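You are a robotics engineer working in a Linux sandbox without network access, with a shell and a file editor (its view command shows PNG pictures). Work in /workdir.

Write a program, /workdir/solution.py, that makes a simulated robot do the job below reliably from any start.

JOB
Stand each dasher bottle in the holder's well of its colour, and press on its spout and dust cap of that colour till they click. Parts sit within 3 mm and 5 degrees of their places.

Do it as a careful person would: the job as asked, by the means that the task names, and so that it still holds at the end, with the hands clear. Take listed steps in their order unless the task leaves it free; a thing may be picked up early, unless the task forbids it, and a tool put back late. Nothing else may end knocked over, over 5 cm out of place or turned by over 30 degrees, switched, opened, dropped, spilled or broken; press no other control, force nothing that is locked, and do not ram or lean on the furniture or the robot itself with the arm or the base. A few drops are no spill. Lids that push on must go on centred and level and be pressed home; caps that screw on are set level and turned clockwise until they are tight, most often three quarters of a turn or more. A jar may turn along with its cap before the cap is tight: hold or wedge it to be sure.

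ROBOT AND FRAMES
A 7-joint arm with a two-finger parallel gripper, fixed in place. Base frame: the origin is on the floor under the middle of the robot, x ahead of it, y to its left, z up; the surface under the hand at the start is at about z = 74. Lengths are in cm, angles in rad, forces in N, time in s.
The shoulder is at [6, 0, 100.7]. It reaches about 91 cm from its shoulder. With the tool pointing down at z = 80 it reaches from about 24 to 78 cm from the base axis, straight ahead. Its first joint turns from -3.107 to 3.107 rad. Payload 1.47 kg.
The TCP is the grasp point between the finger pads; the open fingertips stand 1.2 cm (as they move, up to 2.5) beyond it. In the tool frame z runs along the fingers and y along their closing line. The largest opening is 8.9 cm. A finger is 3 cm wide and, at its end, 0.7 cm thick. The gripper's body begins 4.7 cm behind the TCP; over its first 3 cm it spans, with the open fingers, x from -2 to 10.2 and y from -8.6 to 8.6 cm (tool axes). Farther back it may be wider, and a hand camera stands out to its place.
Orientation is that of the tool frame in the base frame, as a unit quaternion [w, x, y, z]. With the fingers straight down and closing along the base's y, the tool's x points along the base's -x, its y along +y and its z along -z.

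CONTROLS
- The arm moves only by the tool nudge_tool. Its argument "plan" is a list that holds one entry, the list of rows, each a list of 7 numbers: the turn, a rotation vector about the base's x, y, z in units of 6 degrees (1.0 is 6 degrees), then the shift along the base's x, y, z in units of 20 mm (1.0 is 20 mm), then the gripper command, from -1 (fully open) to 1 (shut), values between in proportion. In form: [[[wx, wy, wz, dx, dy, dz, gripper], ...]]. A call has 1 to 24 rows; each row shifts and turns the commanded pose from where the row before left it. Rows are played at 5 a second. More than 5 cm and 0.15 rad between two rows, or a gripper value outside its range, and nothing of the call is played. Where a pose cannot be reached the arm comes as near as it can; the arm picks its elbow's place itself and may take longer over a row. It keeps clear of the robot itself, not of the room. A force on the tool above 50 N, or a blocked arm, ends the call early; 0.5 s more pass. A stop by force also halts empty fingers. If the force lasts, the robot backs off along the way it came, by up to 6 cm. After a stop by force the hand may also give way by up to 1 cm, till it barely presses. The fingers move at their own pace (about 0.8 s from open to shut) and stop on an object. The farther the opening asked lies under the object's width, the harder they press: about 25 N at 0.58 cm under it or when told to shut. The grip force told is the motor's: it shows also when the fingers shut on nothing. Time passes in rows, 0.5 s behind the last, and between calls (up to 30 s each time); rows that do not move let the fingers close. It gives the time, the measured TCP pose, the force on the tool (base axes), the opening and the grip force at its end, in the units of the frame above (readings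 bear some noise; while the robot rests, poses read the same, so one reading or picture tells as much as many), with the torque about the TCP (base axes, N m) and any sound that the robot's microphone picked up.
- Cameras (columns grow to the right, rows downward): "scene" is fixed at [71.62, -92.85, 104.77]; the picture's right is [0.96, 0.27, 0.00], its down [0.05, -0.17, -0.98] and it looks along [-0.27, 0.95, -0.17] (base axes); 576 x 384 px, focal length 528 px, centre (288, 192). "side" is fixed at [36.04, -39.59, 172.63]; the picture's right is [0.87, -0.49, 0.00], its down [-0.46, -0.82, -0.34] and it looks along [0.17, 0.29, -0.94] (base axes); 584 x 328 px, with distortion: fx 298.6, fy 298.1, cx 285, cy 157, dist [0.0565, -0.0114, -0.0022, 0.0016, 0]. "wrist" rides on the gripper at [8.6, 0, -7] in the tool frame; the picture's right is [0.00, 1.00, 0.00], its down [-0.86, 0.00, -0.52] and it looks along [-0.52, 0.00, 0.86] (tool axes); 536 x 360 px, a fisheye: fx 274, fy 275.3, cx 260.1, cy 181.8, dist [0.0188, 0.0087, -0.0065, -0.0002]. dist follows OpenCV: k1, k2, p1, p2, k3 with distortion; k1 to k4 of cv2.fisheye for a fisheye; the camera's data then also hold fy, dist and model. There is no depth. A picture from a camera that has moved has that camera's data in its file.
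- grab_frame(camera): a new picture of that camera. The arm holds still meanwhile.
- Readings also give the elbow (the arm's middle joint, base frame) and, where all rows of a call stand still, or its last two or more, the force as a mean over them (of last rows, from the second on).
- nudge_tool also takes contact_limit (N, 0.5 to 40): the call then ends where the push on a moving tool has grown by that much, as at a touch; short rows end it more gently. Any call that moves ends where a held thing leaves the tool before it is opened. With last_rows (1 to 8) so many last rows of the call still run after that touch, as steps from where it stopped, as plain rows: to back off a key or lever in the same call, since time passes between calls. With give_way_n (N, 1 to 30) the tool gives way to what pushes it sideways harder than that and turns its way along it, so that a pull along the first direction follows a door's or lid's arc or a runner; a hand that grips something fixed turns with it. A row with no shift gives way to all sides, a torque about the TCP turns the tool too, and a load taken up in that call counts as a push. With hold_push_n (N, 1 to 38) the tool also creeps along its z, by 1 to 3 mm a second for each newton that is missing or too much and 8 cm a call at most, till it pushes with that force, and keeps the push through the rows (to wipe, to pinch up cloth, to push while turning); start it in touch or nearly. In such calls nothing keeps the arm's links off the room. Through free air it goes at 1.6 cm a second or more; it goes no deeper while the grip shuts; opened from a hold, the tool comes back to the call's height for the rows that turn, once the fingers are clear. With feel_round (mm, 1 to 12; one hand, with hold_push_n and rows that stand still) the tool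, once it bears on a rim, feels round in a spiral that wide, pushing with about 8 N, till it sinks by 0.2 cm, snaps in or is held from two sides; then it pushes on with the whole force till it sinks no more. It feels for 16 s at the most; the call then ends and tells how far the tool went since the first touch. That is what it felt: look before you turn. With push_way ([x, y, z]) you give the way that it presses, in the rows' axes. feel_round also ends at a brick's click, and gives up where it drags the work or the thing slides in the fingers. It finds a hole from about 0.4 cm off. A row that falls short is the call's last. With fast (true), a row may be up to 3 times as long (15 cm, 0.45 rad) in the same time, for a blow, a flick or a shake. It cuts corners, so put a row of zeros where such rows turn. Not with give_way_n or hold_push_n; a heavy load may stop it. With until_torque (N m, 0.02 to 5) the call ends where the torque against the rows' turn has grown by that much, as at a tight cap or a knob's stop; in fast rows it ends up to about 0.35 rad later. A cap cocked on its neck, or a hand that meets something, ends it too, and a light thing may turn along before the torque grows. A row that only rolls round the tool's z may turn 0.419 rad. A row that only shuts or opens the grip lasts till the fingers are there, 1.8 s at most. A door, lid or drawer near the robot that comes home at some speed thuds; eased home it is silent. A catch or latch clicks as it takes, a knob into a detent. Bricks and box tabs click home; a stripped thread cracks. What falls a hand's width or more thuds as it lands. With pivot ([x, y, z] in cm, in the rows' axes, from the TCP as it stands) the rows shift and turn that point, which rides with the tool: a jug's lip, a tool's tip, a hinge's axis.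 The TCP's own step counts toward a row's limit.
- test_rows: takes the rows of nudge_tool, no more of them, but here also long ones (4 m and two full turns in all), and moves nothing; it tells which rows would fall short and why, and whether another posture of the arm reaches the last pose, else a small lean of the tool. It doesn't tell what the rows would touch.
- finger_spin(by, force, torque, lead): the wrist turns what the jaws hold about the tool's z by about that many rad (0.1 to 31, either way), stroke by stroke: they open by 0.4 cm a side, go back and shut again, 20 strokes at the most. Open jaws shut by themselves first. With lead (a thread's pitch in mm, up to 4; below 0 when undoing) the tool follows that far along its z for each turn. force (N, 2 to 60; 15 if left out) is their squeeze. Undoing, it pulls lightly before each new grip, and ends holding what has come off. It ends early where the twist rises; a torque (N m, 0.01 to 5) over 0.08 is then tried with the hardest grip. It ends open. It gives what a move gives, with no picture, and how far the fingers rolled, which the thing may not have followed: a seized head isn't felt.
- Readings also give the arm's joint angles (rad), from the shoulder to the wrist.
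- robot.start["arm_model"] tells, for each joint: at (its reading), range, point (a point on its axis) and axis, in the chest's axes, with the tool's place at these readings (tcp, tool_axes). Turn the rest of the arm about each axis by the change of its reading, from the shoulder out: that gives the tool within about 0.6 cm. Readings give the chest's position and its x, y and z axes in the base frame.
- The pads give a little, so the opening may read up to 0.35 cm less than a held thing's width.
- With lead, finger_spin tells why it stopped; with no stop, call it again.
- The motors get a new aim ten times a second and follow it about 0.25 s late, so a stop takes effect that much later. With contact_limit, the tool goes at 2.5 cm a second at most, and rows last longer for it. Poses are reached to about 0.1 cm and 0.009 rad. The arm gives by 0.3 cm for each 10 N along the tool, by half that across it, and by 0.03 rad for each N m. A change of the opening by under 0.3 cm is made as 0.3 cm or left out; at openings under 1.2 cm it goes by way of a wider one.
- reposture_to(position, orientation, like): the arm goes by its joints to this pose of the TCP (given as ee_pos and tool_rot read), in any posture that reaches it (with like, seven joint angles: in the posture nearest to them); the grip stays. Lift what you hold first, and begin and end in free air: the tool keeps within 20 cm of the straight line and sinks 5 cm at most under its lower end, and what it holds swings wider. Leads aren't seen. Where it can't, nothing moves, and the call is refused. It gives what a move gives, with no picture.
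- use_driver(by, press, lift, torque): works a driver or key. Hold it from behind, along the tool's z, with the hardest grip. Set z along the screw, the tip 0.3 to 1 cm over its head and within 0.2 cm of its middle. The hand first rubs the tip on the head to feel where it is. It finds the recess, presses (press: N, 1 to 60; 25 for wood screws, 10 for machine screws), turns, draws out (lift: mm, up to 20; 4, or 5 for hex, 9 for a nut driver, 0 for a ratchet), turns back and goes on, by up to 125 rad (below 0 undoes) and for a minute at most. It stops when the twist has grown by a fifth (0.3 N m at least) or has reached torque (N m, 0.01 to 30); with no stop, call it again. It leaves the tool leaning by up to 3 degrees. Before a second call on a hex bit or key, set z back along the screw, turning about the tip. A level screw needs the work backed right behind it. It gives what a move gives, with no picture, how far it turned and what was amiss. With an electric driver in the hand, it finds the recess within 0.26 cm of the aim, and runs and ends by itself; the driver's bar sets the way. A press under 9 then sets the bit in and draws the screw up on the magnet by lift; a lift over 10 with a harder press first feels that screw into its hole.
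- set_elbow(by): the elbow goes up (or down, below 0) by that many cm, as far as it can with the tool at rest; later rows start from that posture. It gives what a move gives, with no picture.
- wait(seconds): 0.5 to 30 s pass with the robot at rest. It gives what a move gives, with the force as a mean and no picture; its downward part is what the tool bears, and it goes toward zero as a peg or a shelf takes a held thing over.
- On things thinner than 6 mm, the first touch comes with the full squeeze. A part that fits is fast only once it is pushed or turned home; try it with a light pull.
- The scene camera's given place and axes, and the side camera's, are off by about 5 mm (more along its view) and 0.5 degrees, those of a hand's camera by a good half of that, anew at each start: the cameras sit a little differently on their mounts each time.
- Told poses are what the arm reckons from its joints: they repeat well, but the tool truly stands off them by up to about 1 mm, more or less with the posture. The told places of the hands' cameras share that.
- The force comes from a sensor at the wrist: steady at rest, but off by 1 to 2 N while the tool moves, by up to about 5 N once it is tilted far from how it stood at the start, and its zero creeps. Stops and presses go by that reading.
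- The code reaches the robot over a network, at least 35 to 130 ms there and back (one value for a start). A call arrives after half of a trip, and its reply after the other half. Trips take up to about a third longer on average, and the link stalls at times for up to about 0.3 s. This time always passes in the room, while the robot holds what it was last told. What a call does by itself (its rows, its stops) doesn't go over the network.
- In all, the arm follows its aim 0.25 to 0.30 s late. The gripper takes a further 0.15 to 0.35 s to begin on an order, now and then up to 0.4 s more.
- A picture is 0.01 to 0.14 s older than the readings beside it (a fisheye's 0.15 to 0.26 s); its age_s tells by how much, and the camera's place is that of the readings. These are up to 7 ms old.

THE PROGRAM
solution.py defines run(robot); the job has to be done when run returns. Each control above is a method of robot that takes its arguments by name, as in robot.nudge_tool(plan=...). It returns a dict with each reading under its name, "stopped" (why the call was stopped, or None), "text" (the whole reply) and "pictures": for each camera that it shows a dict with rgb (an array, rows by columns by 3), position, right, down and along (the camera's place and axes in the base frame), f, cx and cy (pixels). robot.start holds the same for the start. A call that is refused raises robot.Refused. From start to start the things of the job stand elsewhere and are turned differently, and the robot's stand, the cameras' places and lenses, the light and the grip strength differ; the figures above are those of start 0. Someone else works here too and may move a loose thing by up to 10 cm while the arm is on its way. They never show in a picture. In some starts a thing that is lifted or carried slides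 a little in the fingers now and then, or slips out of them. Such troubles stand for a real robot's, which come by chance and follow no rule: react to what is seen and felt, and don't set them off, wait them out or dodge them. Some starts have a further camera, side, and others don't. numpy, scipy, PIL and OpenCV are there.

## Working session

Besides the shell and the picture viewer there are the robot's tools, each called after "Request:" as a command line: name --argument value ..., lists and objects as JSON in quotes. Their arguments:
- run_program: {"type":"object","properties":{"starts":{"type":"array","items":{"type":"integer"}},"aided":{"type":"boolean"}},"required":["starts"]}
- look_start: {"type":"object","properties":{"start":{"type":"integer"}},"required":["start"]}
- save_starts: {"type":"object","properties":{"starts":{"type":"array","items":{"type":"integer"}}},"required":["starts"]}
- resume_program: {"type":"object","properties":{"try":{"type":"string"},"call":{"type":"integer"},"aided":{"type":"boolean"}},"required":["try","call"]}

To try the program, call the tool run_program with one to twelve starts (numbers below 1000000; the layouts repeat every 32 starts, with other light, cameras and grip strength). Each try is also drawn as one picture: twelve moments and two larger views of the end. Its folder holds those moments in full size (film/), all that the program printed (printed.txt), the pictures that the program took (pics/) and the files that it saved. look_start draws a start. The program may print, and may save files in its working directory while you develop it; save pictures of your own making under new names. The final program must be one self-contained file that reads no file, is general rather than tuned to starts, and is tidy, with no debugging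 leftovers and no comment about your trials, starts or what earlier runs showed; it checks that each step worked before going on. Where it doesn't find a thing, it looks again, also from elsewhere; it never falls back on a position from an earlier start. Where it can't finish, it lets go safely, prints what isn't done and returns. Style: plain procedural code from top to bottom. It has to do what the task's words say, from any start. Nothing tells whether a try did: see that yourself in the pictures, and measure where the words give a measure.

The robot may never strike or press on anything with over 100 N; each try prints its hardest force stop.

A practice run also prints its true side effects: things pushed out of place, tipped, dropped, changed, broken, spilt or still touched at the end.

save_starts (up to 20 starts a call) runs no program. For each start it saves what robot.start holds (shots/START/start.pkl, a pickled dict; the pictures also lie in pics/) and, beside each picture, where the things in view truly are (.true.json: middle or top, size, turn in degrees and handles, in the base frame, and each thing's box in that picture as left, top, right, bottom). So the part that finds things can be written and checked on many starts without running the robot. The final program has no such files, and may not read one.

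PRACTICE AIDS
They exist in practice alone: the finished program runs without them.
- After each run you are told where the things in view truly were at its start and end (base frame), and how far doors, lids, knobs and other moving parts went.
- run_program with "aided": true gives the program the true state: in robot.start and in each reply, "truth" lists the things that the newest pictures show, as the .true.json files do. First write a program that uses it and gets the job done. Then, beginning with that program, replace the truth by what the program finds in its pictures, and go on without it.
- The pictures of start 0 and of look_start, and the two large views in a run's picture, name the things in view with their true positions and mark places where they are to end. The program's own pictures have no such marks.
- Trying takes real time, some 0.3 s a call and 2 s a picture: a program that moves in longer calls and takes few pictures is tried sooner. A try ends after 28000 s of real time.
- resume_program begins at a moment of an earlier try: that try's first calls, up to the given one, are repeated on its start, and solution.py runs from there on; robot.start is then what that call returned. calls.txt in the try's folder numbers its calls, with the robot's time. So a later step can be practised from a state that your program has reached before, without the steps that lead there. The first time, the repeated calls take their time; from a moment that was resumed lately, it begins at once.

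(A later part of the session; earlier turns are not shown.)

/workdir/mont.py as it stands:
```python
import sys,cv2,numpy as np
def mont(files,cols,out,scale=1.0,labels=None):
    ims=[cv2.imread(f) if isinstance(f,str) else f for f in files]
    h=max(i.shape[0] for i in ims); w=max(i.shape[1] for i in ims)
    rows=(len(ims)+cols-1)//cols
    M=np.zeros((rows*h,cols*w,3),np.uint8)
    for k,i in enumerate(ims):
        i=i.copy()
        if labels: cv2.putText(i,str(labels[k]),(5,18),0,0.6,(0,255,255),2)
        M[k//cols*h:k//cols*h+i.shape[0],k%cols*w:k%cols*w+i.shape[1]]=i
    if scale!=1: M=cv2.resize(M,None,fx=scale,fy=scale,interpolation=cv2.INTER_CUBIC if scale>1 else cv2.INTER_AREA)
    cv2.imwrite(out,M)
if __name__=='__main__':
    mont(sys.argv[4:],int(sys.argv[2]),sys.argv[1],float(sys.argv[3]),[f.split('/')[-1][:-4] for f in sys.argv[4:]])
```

```bash
cd /workdir && cat src/p4.py src/p5.py
```

```text
# ---------------------------------------------------------------- finding the things

def outline(kind, base, axis, pic):
    """Points of a thing's silhouette, their outward normals in the picture, and what each is made of."""
    first = unit(np.cross(axis, base - pic.position + 1e-6))
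    across = np.stack([first, np.cross(first, axis)])
    parts, hulls = [], []
    for h0, h1, r0, r1, stuff in SECTIONS[kind]:
        slope, eye = (r1 - r0) / (h1 - h0), pic.position - base - h0 * axis
        angles = np.linspace(0, 2 * np.pi, int(16 + 12 * r0), endpoint=False)
        spokes = np.stack([np.cos(angles), np.sin(angles)], 1) @ across
        grazing = r0 + slope * (eye @ axis)
        ends = [base + h0 * axis + r0 * spokes, base + h1 * axis + r1 * spokes]
        rims = [(spokes @ eye > grazing) != (eye @ axis < 0), (spokes @ eye > grazing) != (eye @ axis > h1 - h0)]
        points = [end[rim] for end, rim in zip(ends, rims)]
        tangents = [(spokes @ across[::-1].T * [1, -1] @ across)[rim] for rim in rims]
        if abs(grazing) < norm(across @ eye):
            t = np.linspace(0.1, 0.9, int(2 + 3 * (h1 - h0)))[:, None]
            for angle in bearing(across @ eye) + np.array([1, -1]) * np.arccos(grazing / norm(across @ eye)):
                spoke = np.array([np.cos(angle), np.sin(angle)]) @ across
                points.append(base + (h0 + t * (h1 - h0)) * axis + (r0 + t * (r1 - r0)) * spoke)
                tangents.append(0 * t + axis + slope * spoke)
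        points, tangents = np.concatenate(points), np.concatenate(tangents)
        pixels = project(pic, points)
        normals = unit(project(pic, points + 0.01 * tangents) - pixels)[:, ::-1] * [1, -1]
        normals *= np.sign(((pixels - project(pic, base + (h0 + h1) / 2 * axis)) * normals).sum(1))[:, None]
        parts.append((points, normals, np.full(len(points), stuff), pixels + 0.7 * normals))
        hulls.append(cv2.convexHull(np.float32(project(pic, np.concatenate(ends))))[:, 0] if stuff <= GLASS else None)
    shown = []
    for i, (points, normals, stuff, beside) in enumerate(parts):
        keep = np.ones(len(points), bool)
        for hull in (h for j, h in enumerate(hulls) if j != i and h is not None):
            side, to = np.roll(hull, -1, 0) - hull, beside[:, None] - hull
            keep &= (side[:, 0] * to[..., 1] < side[:, 1] * to[..., 0]).any(1)
        shown.append((points[keep], normals[keep], stuff[keep]))
    return [np.concatenate(column) for column in zip(*shown)]


def box_corners(box):
    return box.centre + (np.indices((2, 2, 2)).reshape(3, 8).T * 2 - 1) * box.half @ box.frame.T


def unhidden(job, pic, thing, spot=None):
    """The mask of a picture without what would be taken for the thing or, if it is at `spot`, stand before it."""
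    mask = pic.free.copy()
    rim = well_floor(job, thing.colour) + 2.6 * UP + 2.8 * rot_z(np.arange(25) * np.pi / 12)[:, :, 0]
    for a, b in zip(rim, rim[1:]):
        paint(mask, pic, np.stack([c + s * (c - rim[1:].mean(0)) for c in (a, b) for s in (-0.12, 0.12)]), 0, 3)
    for other in located(job, but=thing):
        if spot is None:
            before = other.kind == "bottle"
        else:
            before = thing is not job.held and norm((middle(other) - pic.position)[:2]) < norm((spot - pic.position)[:2])
        if before or other.colour == thing.colour:
            for section in thing_points(other.kind, other.base, other.axis).reshape(-1, 24, 3):
                paint(mask, pic, section, 0, 5)
    for box in job.fittings.values() if spot is not None else ():
        here, nearer = box_distance(box, np.stack([spot, spot + 0.1 * unit((pic.position - spot) * [1, 1, 0])]))
        if nearer < here - 0.01 and 0.3 < here < 6:
            paint(mask, pic, box_corners(box), 0, 3)
    return mask


def fit(thing, base, axis, views, spread, frame=np.eye(3), reaches=(5, 3, 2, 1.5)):
    """Fits a thing's outline to the edges in the views (pictures with their masks).

    `spread` tells how far it may shift along and turn about the axes of `frame`. The result has the place,
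    the share of the outline that lies on an edge (match) and the share that is in view (shown).
    """
    arm, firmness = MIDDLE[thing.kind], np.append(spread, [0.1, 0.1] / np.sqrt(len(views))) ** -2.0
    centre, first_axis, change = base + arm * axis, axis, np.zeros(8)
    for reach in np.repeat(reaches, 2):
        rows = []
        for pic, mask in views:
            points, normals, stuff = outline(thing.kind, base, axis, pic)
            pixels = project(pic, points)
            by_colour, by_shade = (edge_offsets(pic.maps[name], pixels, normals, reach) for name in (thing.colour, "dark"))
            coloured = stuff == PLASTIC
            offset, size = np.where(coloured, by_colour, by_shade)
            ways = np.concatenate([frame.T[:, None] + 0 * points, np.cross(frame.T[:, None], points - base - arm * axis)])
            slopes = ((project(pic, points + 0.01 * ways) - pixels) * normals).sum(2) * 100
            rows.append([*slopes, coloured, ~coloured, offset, ramp(size, 0.08, 0.4), np.where(stuff == STEEL, 0.25, 1),
                         np.hypot(0.85, 0.05 * pic.focal[0] / norm(points - pic.position)), sample(mask, pixels[None])[0] > 0.99])
        *slopes, offsets, sharp, worth, slack, seen = np.concatenate(rows, 1)
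        slopes, step, change[6:] = np.transpose(slopes), np.zeros(8), 0
        for _ in range(4):
            w = sharp * worth * seen / (1 + ((offsets - slopes @ step) / (0.4 * reach)) ** 2) ** 2
            step = np.linalg.solve(slopes.T @ (slopes * w[:, None]) + np.diag(firmness), slopes.T @ (w * offsets) - change * firmness)
        change = change + step
        axis = rot_about(frame @ change[3:6]) @ first_axis
        base = centre + frame @ change[:3] - arm * axis
    match = (sharp * worth * seen) @ np.exp(-0.5 * ((offsets - slopes @ step) / slack) ** 2) / (worth @ seen + 10)
    return SimpleNamespace(kind=thing.kind, base=base, axis=axis, match=match, shown=worth @ seen / worth.sum())


def seat(job, thing):
    """Where a thing's base belongs, or None while what it goes on is not in its place."""
    if thing.kind == "bottle":
        return well_floor(job, thing.colour)
    below = job.things[job.things.index(thing) - len(COLOURS)]
    return below.base + SEAT_HEIGHT[thing.kind] * UP if below.home else None


def lying(kind, spot, heading):
    """Base and axis of a thing that lies with its middle over `spot`."""
    axis = (rot_z(heading) @ rot_y(LYING_DIP[kind]))[:, 0]
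    return spot + LYING_HEIGHT[kind] * UP - MIDDLE[kind] * axis, axis


def rest_places(job, kind, spot):
    """Ways in which a thing may rest with its middle over `spot`: pairs of base and axis."""
    ground = sunk = TABLE
    for name, box in job.fittings.items():
        if name != "board" and box_distance(box, np.append(spot[:2], box.centre[2])) < -0.5:
            ground, sunk = box.centre[2] + box.half[2], TABLE + WELL_FLOOR
    places = [(np.append(spot[:2], z), UP) for z in {ground, sunk}]
    if kind == "dust cap":
        places.append((np.append(spot[:2], ground + LENGTH[kind]), -UP))
    return places + [lying(kind, np.append(spot[:2], ground), heading) for heading in np.arange(12) * np.pi / 6]


def stands(thing):
    return abs(thing.axis[2]) > 0.8


def slide_spread(axis):
    """The spread of a thing that may slide and turn on its support."""
    return [1, 1, 0.01, 0.001, 0.001, 0.001 if abs(axis[2]) > 0.9 else 0.5]


def colour_spots(job, thing, pics, layers, size):
    """Places at which the pictures agree on seeing the thing's colour, at any of the groups of heights in `layers`."""
    views = [(pic, unhidden(job, pic, thing)) for pic in pics]
    grid = plan_grid(by_holder(job, 8, 4, 0), rot_z(job.place[3]), (40, 34), 0.3)
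    maps = [np.mean([plan_view(views, thing.colour, grid + height * UP) for height in layer], 0) for layer in layers]
    strength = np.max([cv2.GaussianBlur(m, (0, 0), size) for m in maps], 0) * (box_distance(job.fittings["board"], grid) > 0.5)
    spots = []
    while len(spots) < 4 and strength.max() > 0.2:
        spots.append(grid.reshape(-1, 3)[strength.argmax()])
        strength[norm(grid - spots[-1]) < 1 + 0.8 * size] = 0
    return spots


def best_fit(job, thing, spot, pics):
    """The way of resting over `spot` that suits the pictures best."""
    def merit(f):
        return f.match - 0.08 * (stands(f) != (thing.kind == "bottle" or over_fitting))

    places = rest_places(job, thing.kind, spot)
    spot = places[-1][0] + MIDDLE[thing.kind] * places[-1][1]
    over_fitting = spot[2] > TABLE + 2.5
    views = [(pic, unhidden(job, pic, thing, spot)) for pic in pics]
    views.sort(key=lambda v: norm(v[0].position - spot) - 50 * sample(v[1], project(v[0], spot[None, None]))[0, 0])
    fits = sorted((fit(thing, base, axis, views[:2], slide_spread(axis), reaches=(4, 2)) for base, axis in places), key=merit)
    level = max((fit(thing, f.base, f.axis, views, slide_spread(f.axis), reaches=(3, 2, 1.5)) for f in fits[-4:]), key=merit)
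    if len(pics) > 1 and distance(job, thing_points(thing.kind, level.base, level.axis), located(job, but=thing)).min() < 0.3:
        propped = fit(thing, level.base, level.axis, views, [1, 1, 0.5, 0.2, 0.2, 0.3])
        if propped.match > level.match + 0.12 and middle(propped)[2] > middle(level)[2] - 0.2:
            return propped
    return level


def find_things(job, pics):
    """Finds all things that are not in their places yet: the bottles first, as they hide the rest."""
    loose = [t for t in job.things if not t.home]
    for thing in loose:
        thing.base = None
    for thing in (t for t in loose if t.kind == "bottle"):
        fits = [best_fit(job, thing, spot, pics) for layer in ((1, 3, 5, 7), (2.2,))
                for spot in colour_spots(job, thing, pics, [layer], 4)[:2]]
        best = max(fits, key=lambda f: f.match + 0.15 * stands(f), default=None)
        if best and best.match > LEAST_MATCH["bottle"]:
            thing.base, thing.axis, thing.match = best.base, best.axis, best.match
    for colour in COLOURS:
        parts = [t for t in loose if t.colour == colour and t.kind != "bottle"]
        spots = colour_spots(job, parts[0], pics, [(1.1,), (2.4,), (3.6,), (4.8,)], 1.6) if parts else []
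        choices = [[None] + [f for f in (best_fit(job, part, spot, pics) for spot in spots) if f.match > LEAST_MATCH[part.kind]]
                   for part in parts]
        apart = [pair for pair in product(*choices) if len(pair) < 2 or None in pair or norm(middle(pair[0]) - middle(pair[1])) > 1.4]
        for part, best in zip(parts, max(apart, key=lambda pair: sum(f.match - 0.3 for f in pair if f))):
            if best:
                part.base, part.axis, part.match = best.base, best.axis, best.match


def refit(job, thing, pic, reaches=(5, 3, 2, 1.5)):
    """Fits a thing to one picture, from where it is thought to be. A lying cap is tried both ways round."""
    views = [(pic, unhidden(job, pic, thing, middle(thing)))]
    places = [(thing.base, thing.axis)]
    if thing.kind == "dust cap" and not stands(thing):
        other = thing.axis * [-1, -1, 1]
        places.append((middle(thing) - MIDDLE[thing.kind] * other, other))
    fits = [fit(thing, base, axis, views, slide_spread(axis), reaches=reaches) for base, axis in places]
    return fits[-1] if fits[-1].match > fits[0].match + 0.1 else fits[0]


# ---------------------------------------------------------------- planning

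@lru_cache(maxsize=None)
def holds(kind):
    """Ways to hold a thing: its base, its axis and its side that faces the hand, all in the tool frame, the best first.

    Those that `fit` can bring it to its place. The others only serve to move it, the `tight` ones only if it lies.
    """
    found = []
    for (slant, height, width), flip in product(GRIPS[kind], (1, -1)):
        s, c = np.sin(np.radians(slant)), np.cos(np.radians(slant))
        axis, side = np.array([flip * s, 0, -c]), np.array([-flip * c, 0, -s])
        short = 1.5 * abs(c) - GRIP_DEPTH[kind] if slant > 45 else 0
        found.append(SimpleNamespace(base=fingertip(width) * UP - height * axis - short * side, axis=axis, side=side,
                                     width=width, fits=slant <= 75 and width > 1, tight=False,
                                     cost=(min(slant / 100, abs(slant - 60) / 30) if slant <= 75 else 0.3) + (width < 1)))
        found[-1].label = f'slant {flip * slant}'  #DBG
    pinches = [(site, width, 0) for site, width in PINCHES[kind]]
    pinches += [(LENGTH[kind] / 2, LENGTH[kind], turn) for turn in (90, 78, 102) if kind != "bottle"]
    for (site, width, turn), lean, across, flip in product(pinches, np.radians([0, 15, -15, 30, -30, 42, -42, 55, -55]),
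                                                           (0, 0.55, -0.55, 1.05, -1.05), (0, 180)):
        axis, _, down = (rot_y(-lean) @ rot_z(np.radians(turn + flip))).T
        inside = (GRIP_DEPTH[kind] - 1.5 * abs(np.sin(lean)) - across * np.sin(lean)) / np.cos(lean)
        base = np.array([across, 0, fingertip(width) - inside]) - site * axis
        points = thing_points(kind, base, axis) - fingertip(width) * UP
        between = points[(abs(points[:, 0]) < 1.7) & (points[:, 2] < 0.2), 1]
        skew = width / 2 * abs(np.cos(np.radians(turn))) if turn else 0
        if inside > 0.3 + skew * abs(np.sin(lean)) and abs(across) + skew < 1.25 and 2 * abs(between).max() < width + 0.45:
            found.append(SimpleNamespace(base=base, axis=axis, side=-down, width=width, fits=False, tight=True,
                                         cost=0.8 + abs(across) / 2 + abs(lean) / 3 + skew + 0.5 * (width < 1 or width > 5)))
            found[-1].label = f'site {site} turn {turn + flip} lean {np.degrees(lean):.0f} across {across}'  #DBG
    return sorted(found, key=lambda hold: hold.cost)


def frame_of(axis, side):
    third = unit(np.cross(axis, side))
    return np.stack([axis, np.cross(third, axis), third], 1)


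def pose_for(hold, base, axis, side):
    """The pose at which a thing held so has that base and axis, with the hand on that side and the fingers off the table."""
    rot = frame_of(axis, side) @ frame_of(hold.axis, hold.side).T
    tips = hand_points(hold.width)[0][:20] @ rot.T
    position = base - rot @ hold.base
    return position + max(0, TABLE + 0.2 - (position + tips)[:, 2].min()) * UP, rot


def sides_of(axis, count):
    return rot_z(np.arange(count) * 2 * np.pi / count)[:, :, 0] if abs(axis[2]) > 0.8 else [UP]


def room(job, pose, opening, things):
    """How much room the hand has at a pose beyond the gaps that it is to keep; below zero it does not fit."""
    points, keep = hand_points(opening)
    points = pose[0] + points @ pose[1].T
    return (distance(job, points, things) - keep).min() if (points[:, 2] - keep).min() > TABLE else -1


def effort(job, pose, opening, things):
    """The cost of coming down to a pose and working there, or infinity if that cannot be done."""
    gap = room(job, pose, opening, things)
    above = posture(raised(pose, 10)) if gap > 0 else None
    below = posture(pose, above) if above is not None else None
    if below is None or norm(below - above) > 1 or arm_gap(job, np.stack([above, below]), things) < 1.5:
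        return np.inf
    return max(strain(above), strain(below)) + 3 * ramp(gap, 1.0, 0) ** 2


def ways_to_take(job, thing, things, fitting=False):
    """The good ways to take a thing from among the other `things`, one for each hold; the easiest first."""
    ways = []
    for hold in holds(thing.kind):
        if (fitting and not hold.fits) or (hold.tight and stands(thing)) or (thing.axis[2] < 0.8 and hold.axis[2] < -0.8):
            continue
        if not fitting and sum(way.cost < hold.cost + 0.8 for way in ways) >= 3:
            break
        options = []
        for side in sides_of(thing.axis, 12):
            for spare in (1.8, 0.9):
                cost = effort(job, pose_for(hold, thing.base, thing.axis, side), hold.width + spare, things) + hold.cost
                cost += 0.7 * (spare < 1) + sum(1 + (h is hold) for h, s in thing.failed if min(h.axis @ hold.axis, s @ side) > 0.9)
                options.append(SimpleNamespace(hold=hold, side=side, opening=hold.width + spare, cost=cost, spot=None))
                if cost < hold.cost + 0.7:
                    break
        ways.append(min(options, key=lambda way: way.cost))
    return sorted((way for way in ways if way.cost < np.inf), key=lambda way: way.cost)


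def neighbours(job, thing):
    """The things that the hand has to keep clear of while it fits this one."""
    return [t for t in located(job, but=thing) if not (t.home and t.colour == thing.colour)]


def ways_to_fit(job, thing, hold, joints):
    """Costs and sides of the ways to stand a thing held so in its place, coming from a posture; the easiest first."""
    ways = []
    for side in sides_of(UP, 24):
        pose = pose_for(hold, seat(job, thing), UP, side)
        cost = effort(job, pose, hold.width + 1.4, neighbours(job, thing))
        if cost < np.inf:
            ways.append((cost + 0.15 * norm(posture(pose) - joints), side))
    return sorted(ways, key=lambda way: way[0])


def plan_fitting(job, thing):
    """A way to take a thing with which it can be brought to its place in one go."""
    best = None
    for way in ways_to_take(job, thing, neighbours(job, thing), fitting=True):
        if best and way.cost > best.cost:
            break
        fits = ways_to_fit(job, thing, way.hold, posture(pose_for(way.hold, thing.base, thing.axis, way.side)))
        way.cost += fits[0][0] if fits else np.inf
        if way.cost < (best.cost if best else np.inf):
            best = way
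    return best


def finished_bottles(job):
    """The room that the bottles take once they stand in their wells with spouts and caps on."""
    return [SimpleNamespace(kind=kind, base=well_floor(job, colour) + height * UP, axis=UP)
            for colour in COLOURS for kind, height in (("bottle", 0), ("spout", 8.9), ("dust cap", 11.9))]


def plan_spot(job, thing, hold, here, upright):
    """A free spot on the table at which a thing held so can be set down, and from which it is easy to fit."""
    others = located(job, but=thing)
    later = others + finished_bottles(job)
    drawbacks = (abs(norm(job.spots - SHOULDER) - 58) / 8 - np.minimum(distance(job, job.spots + UP, others), 5)
                 + edge_risk(job, job.spots) / 4 + norm(job.spots - here) / 25)
    next_holds = [h for h in holds(thing.kind) if h.fits and (h.axis[2] < -0.8) == upright][:2]
    best = SimpleNamespace(cost=np.inf)
    for i in np.argsort(drawbacks)[:30]:
        drawback = (drawbacks[i] - drawbacks.min()) / 2
        if best.cost < drawback + 0.4:
            break
        for heading in np.arange(12) * np.pi / 6:
            base, axis, side = (job.spots[i], UP, rot_z(heading)[:, 0]) if upright else (*lying(thing.kind, job.spots[i], heading), UP)
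            if distance(job, thing_points(thing.kind, base, axis), others).min() < 1:
                continue
            cost = drawback + min(effort(job, pose_for(h, base, axis, side), h.width + 3, later) for h in next_holds)
            if cost < best.cost:
                cost += effort(job, pose_for(hold, base, axis, side), hold.width + 1.4, others)
            if cost < best.cost:
                best = SimpleNamespace(base=base, axis=axis, side=side, cost=cost)
    return best if best.cost < np.inf else None


def plan_shifting(job, thing):
    """A way to take a thing and a better spot to set it down at."""
    for way in ways_to_take(job, thing, located(job, but=thing))[:4]:
        way.spot = plan_spot(job, thing, way.hold, thing.base, upright=thing.axis[2] > 0.8 or thing.kind == "bottle")
        if way.spot:
            return way
    return None
```

```bash
cd /workdir && cat src/p6.py src/dev.py build.py
```

```text
# ---------------------------------------------------------------- handling

def survey(job, pics=()):
    """Finds the loose things anew, and looks from other places as long as one is missing."""
    pics = list(pics)
    for shift in (0, 7, -7):
        if shift or not pics:
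            pics += look_round(job, shift)
        find_block(job, pics)
        find_things(job, pics)
        report(job, 'survey')  #DBG
        if len(located(job)) == len(job.things):
            break
    job.just_surveyed = True


def seems_gone(job, thing, pic):
    """Whether a thing's place is in plain view and shows nothing of its colour."""
    low, high = SECTIONS[thing.kind][0][:2]
    pixels = project(pic, thing.base + np.linspace(low, high, 9)[1:-1, None] * thing.axis)[None]
    dbg('   gone?', thing.colour, thing.kind, sample(unhidden(job, pic, thing, middle(thing)), pixels).min(), sample(pic.maps[thing.colour], pixels).mean(), level=2)  #DBG
    return sample(unhidden(job, pic, thing, middle(thing)), pixels).min() > 0.99 and sample(pic.maps[thing.colour], pixels).mean() < 0.15


def inspect(job, thing):
    """Looks at a thing from close by and corrects its place. False if it or a thing near it is not where it was."""
    centre = middle(thing)
    offset = 13 * unit((SHOULDER - centre) * [1, 1, 0]) + 3 * UP if stands(thing) else 0
    pic = look_from(job, np.append(centre[:2], TABLE + 31) + offset, centre)
    if pic is None:
        return True
    seen = refit(job, thing, pic)
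    if seen.match < LEAST_MATCH[thing.kind] + 0.1:
        seen = max(seen, best_fit(job, thing, centre, [pic]), key=lambda f: f.match + 0.12 * (f is seen))
    compare('inspect', thing, seen)  #DBG
    if seen.match < LEAST_MATCH[thing.kind]:
        return False
    thing.base, thing.axis = seen.base, seen.axis
    return not any(seems_gone(job, t, pic) for t in located(job) if not t.home and norm(middle(t) - centre) < 22)


def come_down(job, thing, way):
    """Brings the open fingers round a thing, with a last look on the way. Tells whether they got there."""
    set_opening(job, way.opening)
    pose = pose_for(way.hold, thing.base, thing.axis, way.side)
    if not (travel(job, raised(pose, 10)) and move(job, raised(pose, 6), step=0.5, contact_limit=5)):
        return False
    pic = take_picture(job)
    seen = refit(job, thing, pic)
    compare('hover', thing, seen)  #DBG
    if seen.match > 0.8 * LEAST_MATCH[thing.kind] and seen.axis @ thing.axis > 0.9:
        trust = 0.5 + 0.5 * ramp(norm(middle(seen) - middle(thing)), 0.4, 0.8)
        thing.base, thing.axis = thing.base + trust * (seen.base - thing.base), unit(thing.axis + trust * (seen.axis - thing.axis))
    elif thing.kind != "bottle" or seems_gone(job, thing, pic):
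        return False
    pose = pose_for(way.hold, thing.base, thing.axis, way.side)
    move(job, raised(pose, 6), pose, step=0.5, contact_limit=5)
    return norm(job.pose[0] - pose[0]) < 0.45


def take(job, thing, way):
    """Grips a thing and lifts it. Tells whether it is held."""
    if come_down(job, thing, way):
        set_opening(job, 0)
        if abs(job.reading["opening"] - way.hold.width) < 0.45:
            job.hold = SimpleNamespace(**vars(way.hold))
            job.hold.base = np.where([True, False, True], (thing.base - job.pose[0]) @ job.pose[1], way.hold.base)
            job.held, thing.base = thing, None
        else:
            set_opening(job, way.opening)
    move(job, raised(job.pose, 4), step=1)
    return job.held is thing


def let_go(job, base, axis):
    """Opens the fingers, notes where the thing now is and draws the hand up."""
    thing, job.held = job.held, None
    thing.base, thing.axis = base, axis
    set_opening(job, job.hold.width + 1.4)
    move(job, raised(job.pose, 6), step=1)


def set_down(job, spot):
    """Lowers the held thing till the table bears it, and lets go. It stays held if it meets anything sooner."""
    pose = pose_for(job.hold, spot.base, spot.axis, spot.side)
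    if travel(job, raised(pose, 4)):
        move(job, raised(pose, -0.8), step=0.25, contact_limit=3)
        if job.held and job.pose[0][2] < pose[0][2] + 2:
            let_go(job, spot.base, spot.axis)


def feel_for_seat(job, target, side):
    """Lowers the held thing at `target` and then at places round it, till it goes in."""
    kind, across = job.held.kind, np.cross(UP, side)
    offsets = sorted(((a + b % 2 / 2) * 0.38 * side + b * 0.33 * across for a, b in product(range(-3, 4), repeat=2)),
                     key=lambda offset: norm(offset) + 0.7 * abs(offset @ across))
    for offset in offsets[:17]:
        pose = pose_for(job.hold, target + offset, UP, side)
        move(job, raised(pose, job.aim[0][2] - pose[0][2]), raised(pose, -0.8), step=0.25, contact_limit=4)
        height = job.pose[0][2] - pose[0][2]
        if job.held: compare(f'tap {offset} height {height:.2f}', job.held, SimpleNamespace(base=job.pose[0] + job.pose[1] @ job.hold.base, axis=UP, match=0, shown=0))  #DBG
        if not job.held or not job.reading["stopped"] or height > RIM_HEIGHT[kind] + 1.5:
            return False
        if height < ENTERED_HEIGHT[kind] or job.clicked:
            return True
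        if not move(job, raised(job.pose, 0.9)):
            return False
    return False


def press_home(job):
    """Presses the held part down, harder each time, till it clicks."""
    for force in (12, 20, 30):
        if job.held and not job.clicked:
            move(job, raised(job.pose, -1.5), step=0.1, contact_limit=force)
    return job.clicked


def bring_home(job):
    """Puts the held thing in its place and lets go. It stays held if that does not work."""
    thing, target = job.held, seat(job, job.held)
    for _, side in ways_to_fit(job, thing, job.hold, np.array(job.reading["joint angles"]))[:5]:
        if travel(job, pose_for(job.hold, target + (RIM_HEIGHT[thing.kind] + 2.5) * UP, UP, side)):
            job.clicked = False
            if feel_for_seat(job, target, side) and (thing.kind == "bottle" or press_home(job)) and job.held:
                off = (job.pose[0] + job.pose[1] @ job.hold.base - well_floor(job, thing.colour)) * [1, 1, 0]
                let_go(job, np.append(well_floor(job, thing.colour)[:2], target[2]) + min(norm(off), 0.2) * unit(off), UP)
                thing.home = True
            elif job.held:
                move(job, raised(job.pose, RIM_HEIGHT[thing.kind] + 2.5), step=1)
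            return
        if not job.held:
            return


# ---------------------------------------------------------------- the job

def fills_well(job, thing, colour):
    return norm((middle(thing) - well_floor(job, colour))[:2]) < 4.5 and middle(thing)[2] < TABLE + 9 and \
        box_distance(job.fittings["holder"], np.append(middle(thing)[:2], TABLE + 1)) < 0


def is_due(job, thing):
    """Whether a thing's place is ready for it."""
    return seat(job, thing) is not None and not (
        thing.kind == "bottle" and any(fills_well(job, t, thing.colour) for t in located(job, but=thing) if not t.home))


def plan(job, thing):
    """How to bring a thing to its place or, if that cannot be done from where it is, to a better spot."""
    way = plan_fitting(job, thing) if is_due(job, thing) else None
    return way if way and (way.cost < DIRECT_COST or thing.tries > 2) else plan_shifting(job, thing) or way


def next_thing(job):
    """The thing to handle next: first those that are in the way or would be shut in, then kind by kind, the easiest first."""
    loose = [t for t in located(job) if not t.home and t.tries < 8]
    first = [t for t in loose if any(fills_well(job, t, c) for c in COLOURS) and not (t.kind == "bottle" and is_due(job, t))]
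    if any(t.kind == "bottle" for t in loose):
        first += [t for t in loose if t.kind != "bottle" and box_distance(job.fittings["holder"], middle(t)) < 6
                  and not any(way.cost < 4 for way in ways_to_take(job, t, finished_bottles(job)))]
    for thing in first:
        if plan(job, thing):
            return thing
    for kind in SECTIONS:
        due = [t for t in loose if t.kind == kind and is_due(job, t)]
        direct = [(way.cost, i) for i, way in enumerate(plan_fitting(job, t) for t in due) if way and way.cost < DIRECT_COST]
        if direct:
            return due[min(direct)[1]]
        crowding = [t for t in loose if t not in due and any(norm(middle(t) - middle(d)) < 7 for d in due)]
        for thing in due + crowding:
            if plan(job, thing):
                return thing
    return None


def handle(job, thing):
    """One attempt at a thing. Tells whether all things are still known to be where they are thought to be."""
    thing.tries += 1
    trusted, job.just_surveyed = job.just_surveyed, False
    if not inspect(job, thing) and not trusted:
        return False
    way = plan(job, thing)
    dbg('PLAN', thing.colour, thing.kind, show_way(way), level=0)  #DBG
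    if way is None:
        return True
    origin = SimpleNamespace(base=thing.base, axis=thing.axis, side=way.side)
    if not take(job, thing, way):
        dbg('TAKE FAILED', level=0)  #DBG
        thing.failed.append((way.hold, way.side))
        return False
    if way.spot is None:
        bring_home(job)
    if job.held and way.spot is None:
        dbg('FIT FAILED', level=0)  #DBG
        thing.failed.append((way.hold, way.side))
        way.spot = plan_spot(job, thing, job.hold, origin.base, upright=origin.axis[2] > 0.8 or thing.kind == "bottle")
    for spot in (way.spot, origin):
        if job.held and spot:
            set_down(job, spot)
    if job.held:
        move(job, raised(job.pose, TABLE - job.pose[0][2]), step=0.5, contact_limit=4)
    if job.held:
        let_go(job, None, None)
    return thing.base is not None


def set_up(job):
    """Finds the holder, calibrates the camera on its rings and maps the work place. Tells whether that worked."""
    move(job, (np.append(job.pose[0][:2], TABLE + 40), job.pose[1]))
    if not find_holder(job):
        return False
    job.floor = TABLE + 12.5
    job.fittings["board"] = leaning_board(by_holder(job, 0, 23, 0), job.place[3])
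    pics = look_round(job)
    close = [look_from(job, by_holder(job, along, -6, 31), by_holder(job, along / 2, 0, 3), turn) for along, turn in ((-8, 1.2), (8, -1.2))]
    job.place, job.correction = fit_rings(pics + [pic for pic in close if pic], job.place, job.correction)
    dbg('rings', job.place, job.correction[:3], np.degrees(job.correction[3:]))  #DBG
    job.fittings["holder"] = standing_box(job.place, HOLDER_HALF)
    find_board(job, pics)
    find_table(job, pics)
    survey(job, pics)
    return True


def run(robot):
    things = [SimpleNamespace(kind=kind, colour=colour, base=None, axis=None, home=False, tries=0, failed=[])
              for kind in SECTIONS for colour in COLOURS]
    job = SimpleNamespace(robot=robot, things=things, fittings={}, held=None, clicked=False, grip=-1.0,
                          correction=np.zeros(6), floor=TABLE + 30, table=None)
    job.robot = Spy(robot); DEV.job = job  #DBG
    note(job, robot.start)
    job.aim = job.pose
    if set_up(job):
        while thing := next_thing(job):
            if not handle(job, thing):
                survey(job)
        move(job, raised(job.pose, 8))
    left = [f"{t.colour} {t.kind}" for t in things if not t.home]
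    print("Not done: " + ", ".join(left) if left else "All bottles stand in their wells with spouts and dust caps on.")
    finish(job)  #DBG


import sys, pickle, time, builtins, copy
np.set_printoptions(precision=2, suppress=True, linewidth=200)
DEV = SimpleNamespace(log=[], truth={}, job=None, t0=time.time(), calls=0, surveys=0, events=[])
def dbg(*a, level=1):
    a = [round(float(x), 2) if isinstance(x, (float, np.floating)) else x for x in a]
    t = DEV.job.reading.get('time') if DEV.job is not None and hasattr(DEV.job, 'reading') else 0
    with open('out.txt', 'a') as f: builtins.print(f'{level}[{DEV.calls}|{t:.0f}]', *a, file=f)
def tname(t): return f"{t.colour} {'dasher bottle' if t.kind=='bottle' else t.kind}"
def compare(tag, thing, f):
    T = DEV.truth.get(tname(thing)); c = f.base + f.axis * LENGTH[thing.kind] / 2
    if DEV.log and tag.split()[0] in ('inspect', 'hover', 'hold'): DEV.log[-1]['tag'] = (tag.split()[0], DEV.job.things.index(thing))
    dbg(tag, thing.colour, thing.kind, 'match', f.match, 'shown', f.shown, 'at', c, 'tilt', round(np.degrees(np.arccos(np.clip(f.axis[2], -1, 1)))), *(('ERR', c - T['centre'], 'truetilt', T['tilt']) if T else ()))
def report(job, tag):
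    DEV.surveys += 1
    out = []
    for t in job.things:
        if t.home: continue
        T = DEV.truth.get(tname(t))
        out.append(t.colour[0] + t.kind[0] + ':' + ('MISSING' if t.base is None else f"{t.match:.2f}" + (f"e{norm(t.base + t.axis * LENGTH[t.kind] / 2 - T['centre']):.1f}" if T else '')).replace('0.', '.'))
    dbg(tag.upper(), *out, level=0)
def show_way(w):
    if w is None: return '---'
    return f"{getattr(w.hold, 'label', np.degrees(np.arctan2(w.hold.axis[0], -w.hold.axis[2])).round())} w={w.hold.width} open={w.opening:.1f} cost={w.cost:.1f}" + (f" SHIFT to {w.spot.base} cost {w.spot.cost:.1f}" if w.spot else '')
class Spy:
    def __init__(s, r): s.r = r; s.Refused = r.Refused; s.start = r.start; s.keep(r.start)
    def keep(s, out):
        for t in out.get('truth') or []:
            old = DEV.truth.get(t['name']); job = DEV.job
            if old and job and norm(np.array(old['centre']) - t['centre']) > 0.6 and not (job.held and tname(job.held) == t['name']):
                dbg('TRUTH MOVED', t['name'], old['centre'], '->', t['centre'], 'tilt', t.get('tilt'), level=0)
            DEV.truth[t['name']] = t
    def __getattr__(s, name):
        def call(**kw):
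            DEV.calls += 1
            out = getattr(s.r, name)(**kw); s.keep(out); job = DEV.job
            if job and job.held and 'ee_pos' in out and 'truth' in out and tname(job.held) in [t['name'] for t in out['truth']]:
                R = Rotation.from_quat(np.roll(out['tool_rot'], -1)).as_matrix(); T = DEV.truth[tname(job.held)]
                rel = (np.array(T['centre']) - out['ee_pos']) @ R - (job.hold.base + job.hold.axis * LENGTH[job.held.kind] / 2)
                dt = T['tilt'] - np.degrees(np.arccos(np.clip((R @ job.hold.axis)[2], -1, 1)))
                last = getattr(job.hold, 'rel', (0 * rel, 0))
                if norm(rel - last[0]) > 0.25 or abs(dt - last[1]) > 5: dbg('IN HAND', tname(job.held), 'offset(tool)', rel, 'dtilt', round(dt), 'z', out['ee_pos'][2], name, level=0); job.hold.rel = (rel, dt)
            if name == 'grab_frame':
                cam = kw['camera']; fr = dict(out['pictures'][cam]); fr['png'] = cv2.imencode('.png', fr.pop('rgb'))[1]
                state = copy.deepcopy({k: v for k, v in vars(job).items() if k not in ('robot', 'reading')})
                DEV.log.append(dict(frame=fr, pose=job.pose, opening=job.reading['opening'], truth=list(DEV.truth.values()), call=DEV.calls, cam=cam, state=state))
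                dbg('PIC', len(DEV.log) - 1)
            elif name != 'wait' or out.get('heard'):
                odd = {k: str(out[k])[:60] for k in out if k not in ('text', 'truth', 'pictures', 'chest position', 'chest axes', 'elbow', 'joint angles', "joints allow a turn about the tool's z of", 'time', 'tool_rot', 'ft_torque', 'mean force', 'ee_pos', 'wrist_force', 'opening', 'finger_force') and out[k] is not None and not k.startswith('stopped in')}
                if 'as much as was asked' in str(out.get('stopped')): odd['stopped'] = 'CONTACT'
                elif out.get('stopped'): odd['stopped'] = out['stopped']
                dbg('   .', name[:5], {k: v for k, v in kw.items() if k not in ('plan', 'position', 'orientation', 'like')} or '', out['ee_pos'], 'F', out['wrist_force'], 'w', out['opening'], out['finger_force'], odd or '', level=0 if odd.get('stopped', 'CONTACT') != 'CONTACT' or odd.get('heard', 'snap') != 'snap' else 2)
            return out
        return call
def finish(job):
    pickle.dump(DEV.log, open('log.pkl', 'wb'))
    dbg('END real', round(time.time() - DEV.t0), 'surveys', DEV.surveys, 'pics', len(DEV.log), 'tries', [t.tries for t in job.things], 'left', [tname(t) for t in job.things if not t.home], level=0)
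import sys,re
parts=sys.argv[1:]
final='final' in parts
txt=''.join(open(f'/workdir/src/{p}.py').read() for p in parts if p!='final')
if final: txt=''.join(l for l in txt.splitlines(True) if '#DBG' not in l)
open('/workdir/solution.py','w').write(txt)
print(len(txt.splitlines()),'lines')
```

```bash
cd /workdir && cat d.py a2.py a5.py all2.sh lg.sh; ls runs shots /tmp/*.pkl
```

```text
import numpy as np, pickle, glob, cv2, sys, time
from types import SimpleNamespace
from mont import mont
def module(*parts):
    import types
    m=types.ModuleType('s'); m.__dict__['dbg']=lambda *a:None
    for p in parts: exec(compile(open(f'/workdir/src/{p}.py').read(),f'src/{p}.py','exec'),m.__dict__)
    return m
np.set_printoptions(precision=2,suppress=True,linewidth=200)
SET=[0,1,3,4,8,10,11,12,14,15,17,18]
def logof(i): return pickle.load(open(glob.glob(f'/workdir/runs/00[89]_start{i}/log.pkl')[0],'rb'))
def newjob(s):
    return SimpleNamespace(fittings={},held=None,correction=np.zeros(6),things=[SimpleNamespace(kind=k,colour=c,base=None,axis=None,home=False,tries=0,failed=[]) for k in s.SECTIONS for c in s.COLOURS])
def setup(s,i,L=None):
    L=L or logof(i)
    up=lambda l,c=np.zeros(6): s.unpack(l['frame'],l['pose'],l['opening'],c)
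    job=newjob(s)
    m,place=s.spot_row([up(l) for l in L[:2]],s.COLOURS,s.plan_grid(np.array([35,10,77.6]),np.eye(3),(60,80),0.4),2.8,6.8)
    sv=[up(l) for l in L[2:7]]
    job.place,job.correction=s.fit_rings(sv,place,job.correction)
    job.fittings['holder']=s.standing_box(job.place,s.HOLDER_HALF)
    T={}
    for l in L: T.update({t['name']:t for t in l['truth'] or []})
    return job,sv,{l['tag']:up(l,job.correction) for l in L if l.get('tag') not in (None,'survey')},T
def tname(t): return f"{t.colour} {'dasher bottle' if t.kind=='bottle' else t.kind}"
def centre(s,f): return f.base+f.axis*s.LENGTH[f.kind]/2
def board(s,job,v=23):
    f=s.rot_z(job.place[3])@s.rot_about([-s.BOARD_LEAN,0,0])
    job.fittings['board']=SimpleNamespace(centre=s.by_holder(job,0,v,0)+f@[0,15,15],frame=f,half=np.array([40,15,15.5]))
    job.fittings['block']=SimpleNamespace(centre=s.by_holder(job,0,-9.3,1.3),frame=s.rot_z(job.place[3]),half=s.BLOCK_HALF)
def draw(s,pic,f,half=None,mask=None,size=240):
    P,n,t=s.outline(f.kind,f.base,f.axis,pic); uv=s.project(pic,P)
    c=((uv.max(0)+uv.min(0))/2).astype(int); half=half or int(np.ptp(uv,axis=0).max()*0.65+4)
    z=size/2/half
    M=np.array([[z,0,size/2-c[0]*z],[0,z,size/2-c[1]*z]])
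    src=pic.rgb[:,:,::-1].copy()
    if mask is not None: src=np.uint8(src*(0.6+0.4*mask[...,None])+(1-mask[...,None])*[50,50,0])
    im=cv2.warpAffine(src,M,(size,size),flags=cv2.INTER_CUBIC)
    for q,k in zip(uv,t): cv2.circle(im,tuple((M@[*q,1]).round().astype(int)),1,(255,255,255) if k<2 else (0,255,255),-1)
    return im
def load(run):
    L=pickle.load(open(f'/workdir/runs/{run}/log.pkl','rb'))
    for l in L:
        if 'png' in l['frame']: l['frame']['rgb']=cv2.imdecode(l['frame'].pop('png'),1)
    return L
def restore(s,l):
    job=SimpleNamespace(**l['state']); pic=s.unpack(l['frame'],l['pose'],l['opening'],job.correction)
    return job,pic,{t['name']:t for t in l['truth']}
from d import *
s=module('p1','p2','p3','p4')
for i in map(int,sys.argv[1:]):
    job,pics,close,T=setup(s,i); t0=time.time()
    ms=[]; s.dbg=lambda *a: ms.append(a[1])
    s.find_block(job,pics); s.find_board(job,pics); s.find_table(job,pics); t1=time.time()
    F=s.rot_z(job.place[3]); o=s.by_holder(job,0,0,0); bd=job.fittings['board']; foot=bd.centre-bd.frame@[0,15,10]
    sp=(job.spots-o)@F
    print(i,'info block',round(float(ms[0]),2),(job.fittings['block'].centre-T['spout block']['centre'])[:2],round(np.degrees(s.bearing(job.fittings['block'].frame[:,0]))-T['spout block']['yaw']),'foot',((foot-o)@F)[:2],((np.array(T['dasher bottle leaflet']['centre'])-foot)@s.rot_z(s.bearing(bd.frame[:,0])))[1].round(1),round(np.degrees(s.bearing(bd.frame[:,0]))-T['dasher bottle leaflet']['yaw']),'spots',sp.min(0)[:2],sp.max(0)[:2],round(t1-t0,1))
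    s.find_things(job,pics)
    line={}
    for th in job.things:
        tc=np.array(T[tname(th)]['centre'])
        if th.base is None: txt='MISSING'
        else:
            txt=f"{th.match:.2f} e{np.linalg.norm(centre(s,th)-tc):.2f}"
            if tname(th) in close:
                f=s.refit(job,th,close[tname(th)]); txt+=f" c{f.match:.2f} e{np.linalg.norm(centre(s,f)-tc):.2f}{'FLIP' if f.axis@th.axis<0 else ''}"
        line.setdefault(th.kind,[]).append(f"{txt.replace('0.','.'):18s}")
    for k,v in line.items(): print(f'{i:2d}',k[:3],'|'.join(v))
    pickle.dump((job,T),open(f'/tmp/job{i}.pkl','wb'))
from d import *
s=module('p1','p2','p3','p4','p5')
def show(w):
    if w is None: return '---'
    h=w.hold
    sl=np.degrees(np.arctan2(h.axis[0],-h.axis[2])).round()
    return (f"E{np.degrees(np.arctan2(h.side[0],-h.side[2])):.0f}" if h.ends else f"{sl:.0f}{'t' if h.width<1 else ''}")+('n' if w.opening-h.width<1 else '')+f":{w.cost:.1f}"
for i in map(int,sys.argv[1:]):
    job,T=pickle.load(open(f'/tmp/job{i}.pkl','rb')); t0=time.time()
    now=[show((s.ways_to_take(job,t,s.located(job,but=t))+[None])[0]) for t in job.things]
    out=[]
    for k,t in enumerate(job.things):
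        inwell=t.kind!='bottle' and min(np.linalg.norm((t.base-s.well_floor(job,c))[:2]) for c in s.COLOURS)<2.5
        w=None if inwell else s.plan_fitting(job,t); txt=show(w)
        if w is None or w.cost>4:
            v=s.plan_shifting(job,t); txt+=' S '+show(v)+(f'+{v.spot.cost:.1f}' if v else '')+' now '+now[k]
        out.append(txt); t.base,t.axis,t.home=s.seat(job,t),s.UP,True
    for j in range(3): print(f'{i:2d}',list(s.SECTIONS)[j][:3],' | '.join(out[5*j:5*j+5]), round(time.time()-t0) if j==0 else '')
(OMP_NUM_THREADS=1 python3 $1 0 1 3 4 8 10 > /tmp/o1 &  OMP_NUM_THREADS=1 python3 $1 11 12 14 15 17 18 > /tmp/o2; wait); cat /tmp/o1 /tmp/o2 | sort -k2,2 -s
# lg.sh RUNDIR LEVELS
grep -E "^[$2]" runs/$1/out.txt | cut -c2-${3:-230}
/tmp/job0.pkl
/tmp/job1.pkl
/tmp/job10.pkl
/tmp/job11.pkl
/tmp/job12.pkl
/tmp/job14.pkl
/tmp/job15.pkl
/tmp/job17.pkl
/tmp/job18.pkl
/tmp/job3.pkl
/tmp/job4.pkl
/tmp/job8.pkl

runs:
003_start0
004_start0
004_start1
004_start3
004_start4
005_start0
006_start0
007_start0
008_start0
008_start12
009_start1
009_start10
009_start11
009_start14
009_start15
009_start17
009_start18
009_start3
009_start4
009_start8
010_start0
011_start1
011_start10
011_start17
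011_start3
011_start32
011_start4
012_start1

shots:
0
1
10
11
12
13
14
15
16
17
18
19
2
3
4
5
6
7
8
9
```

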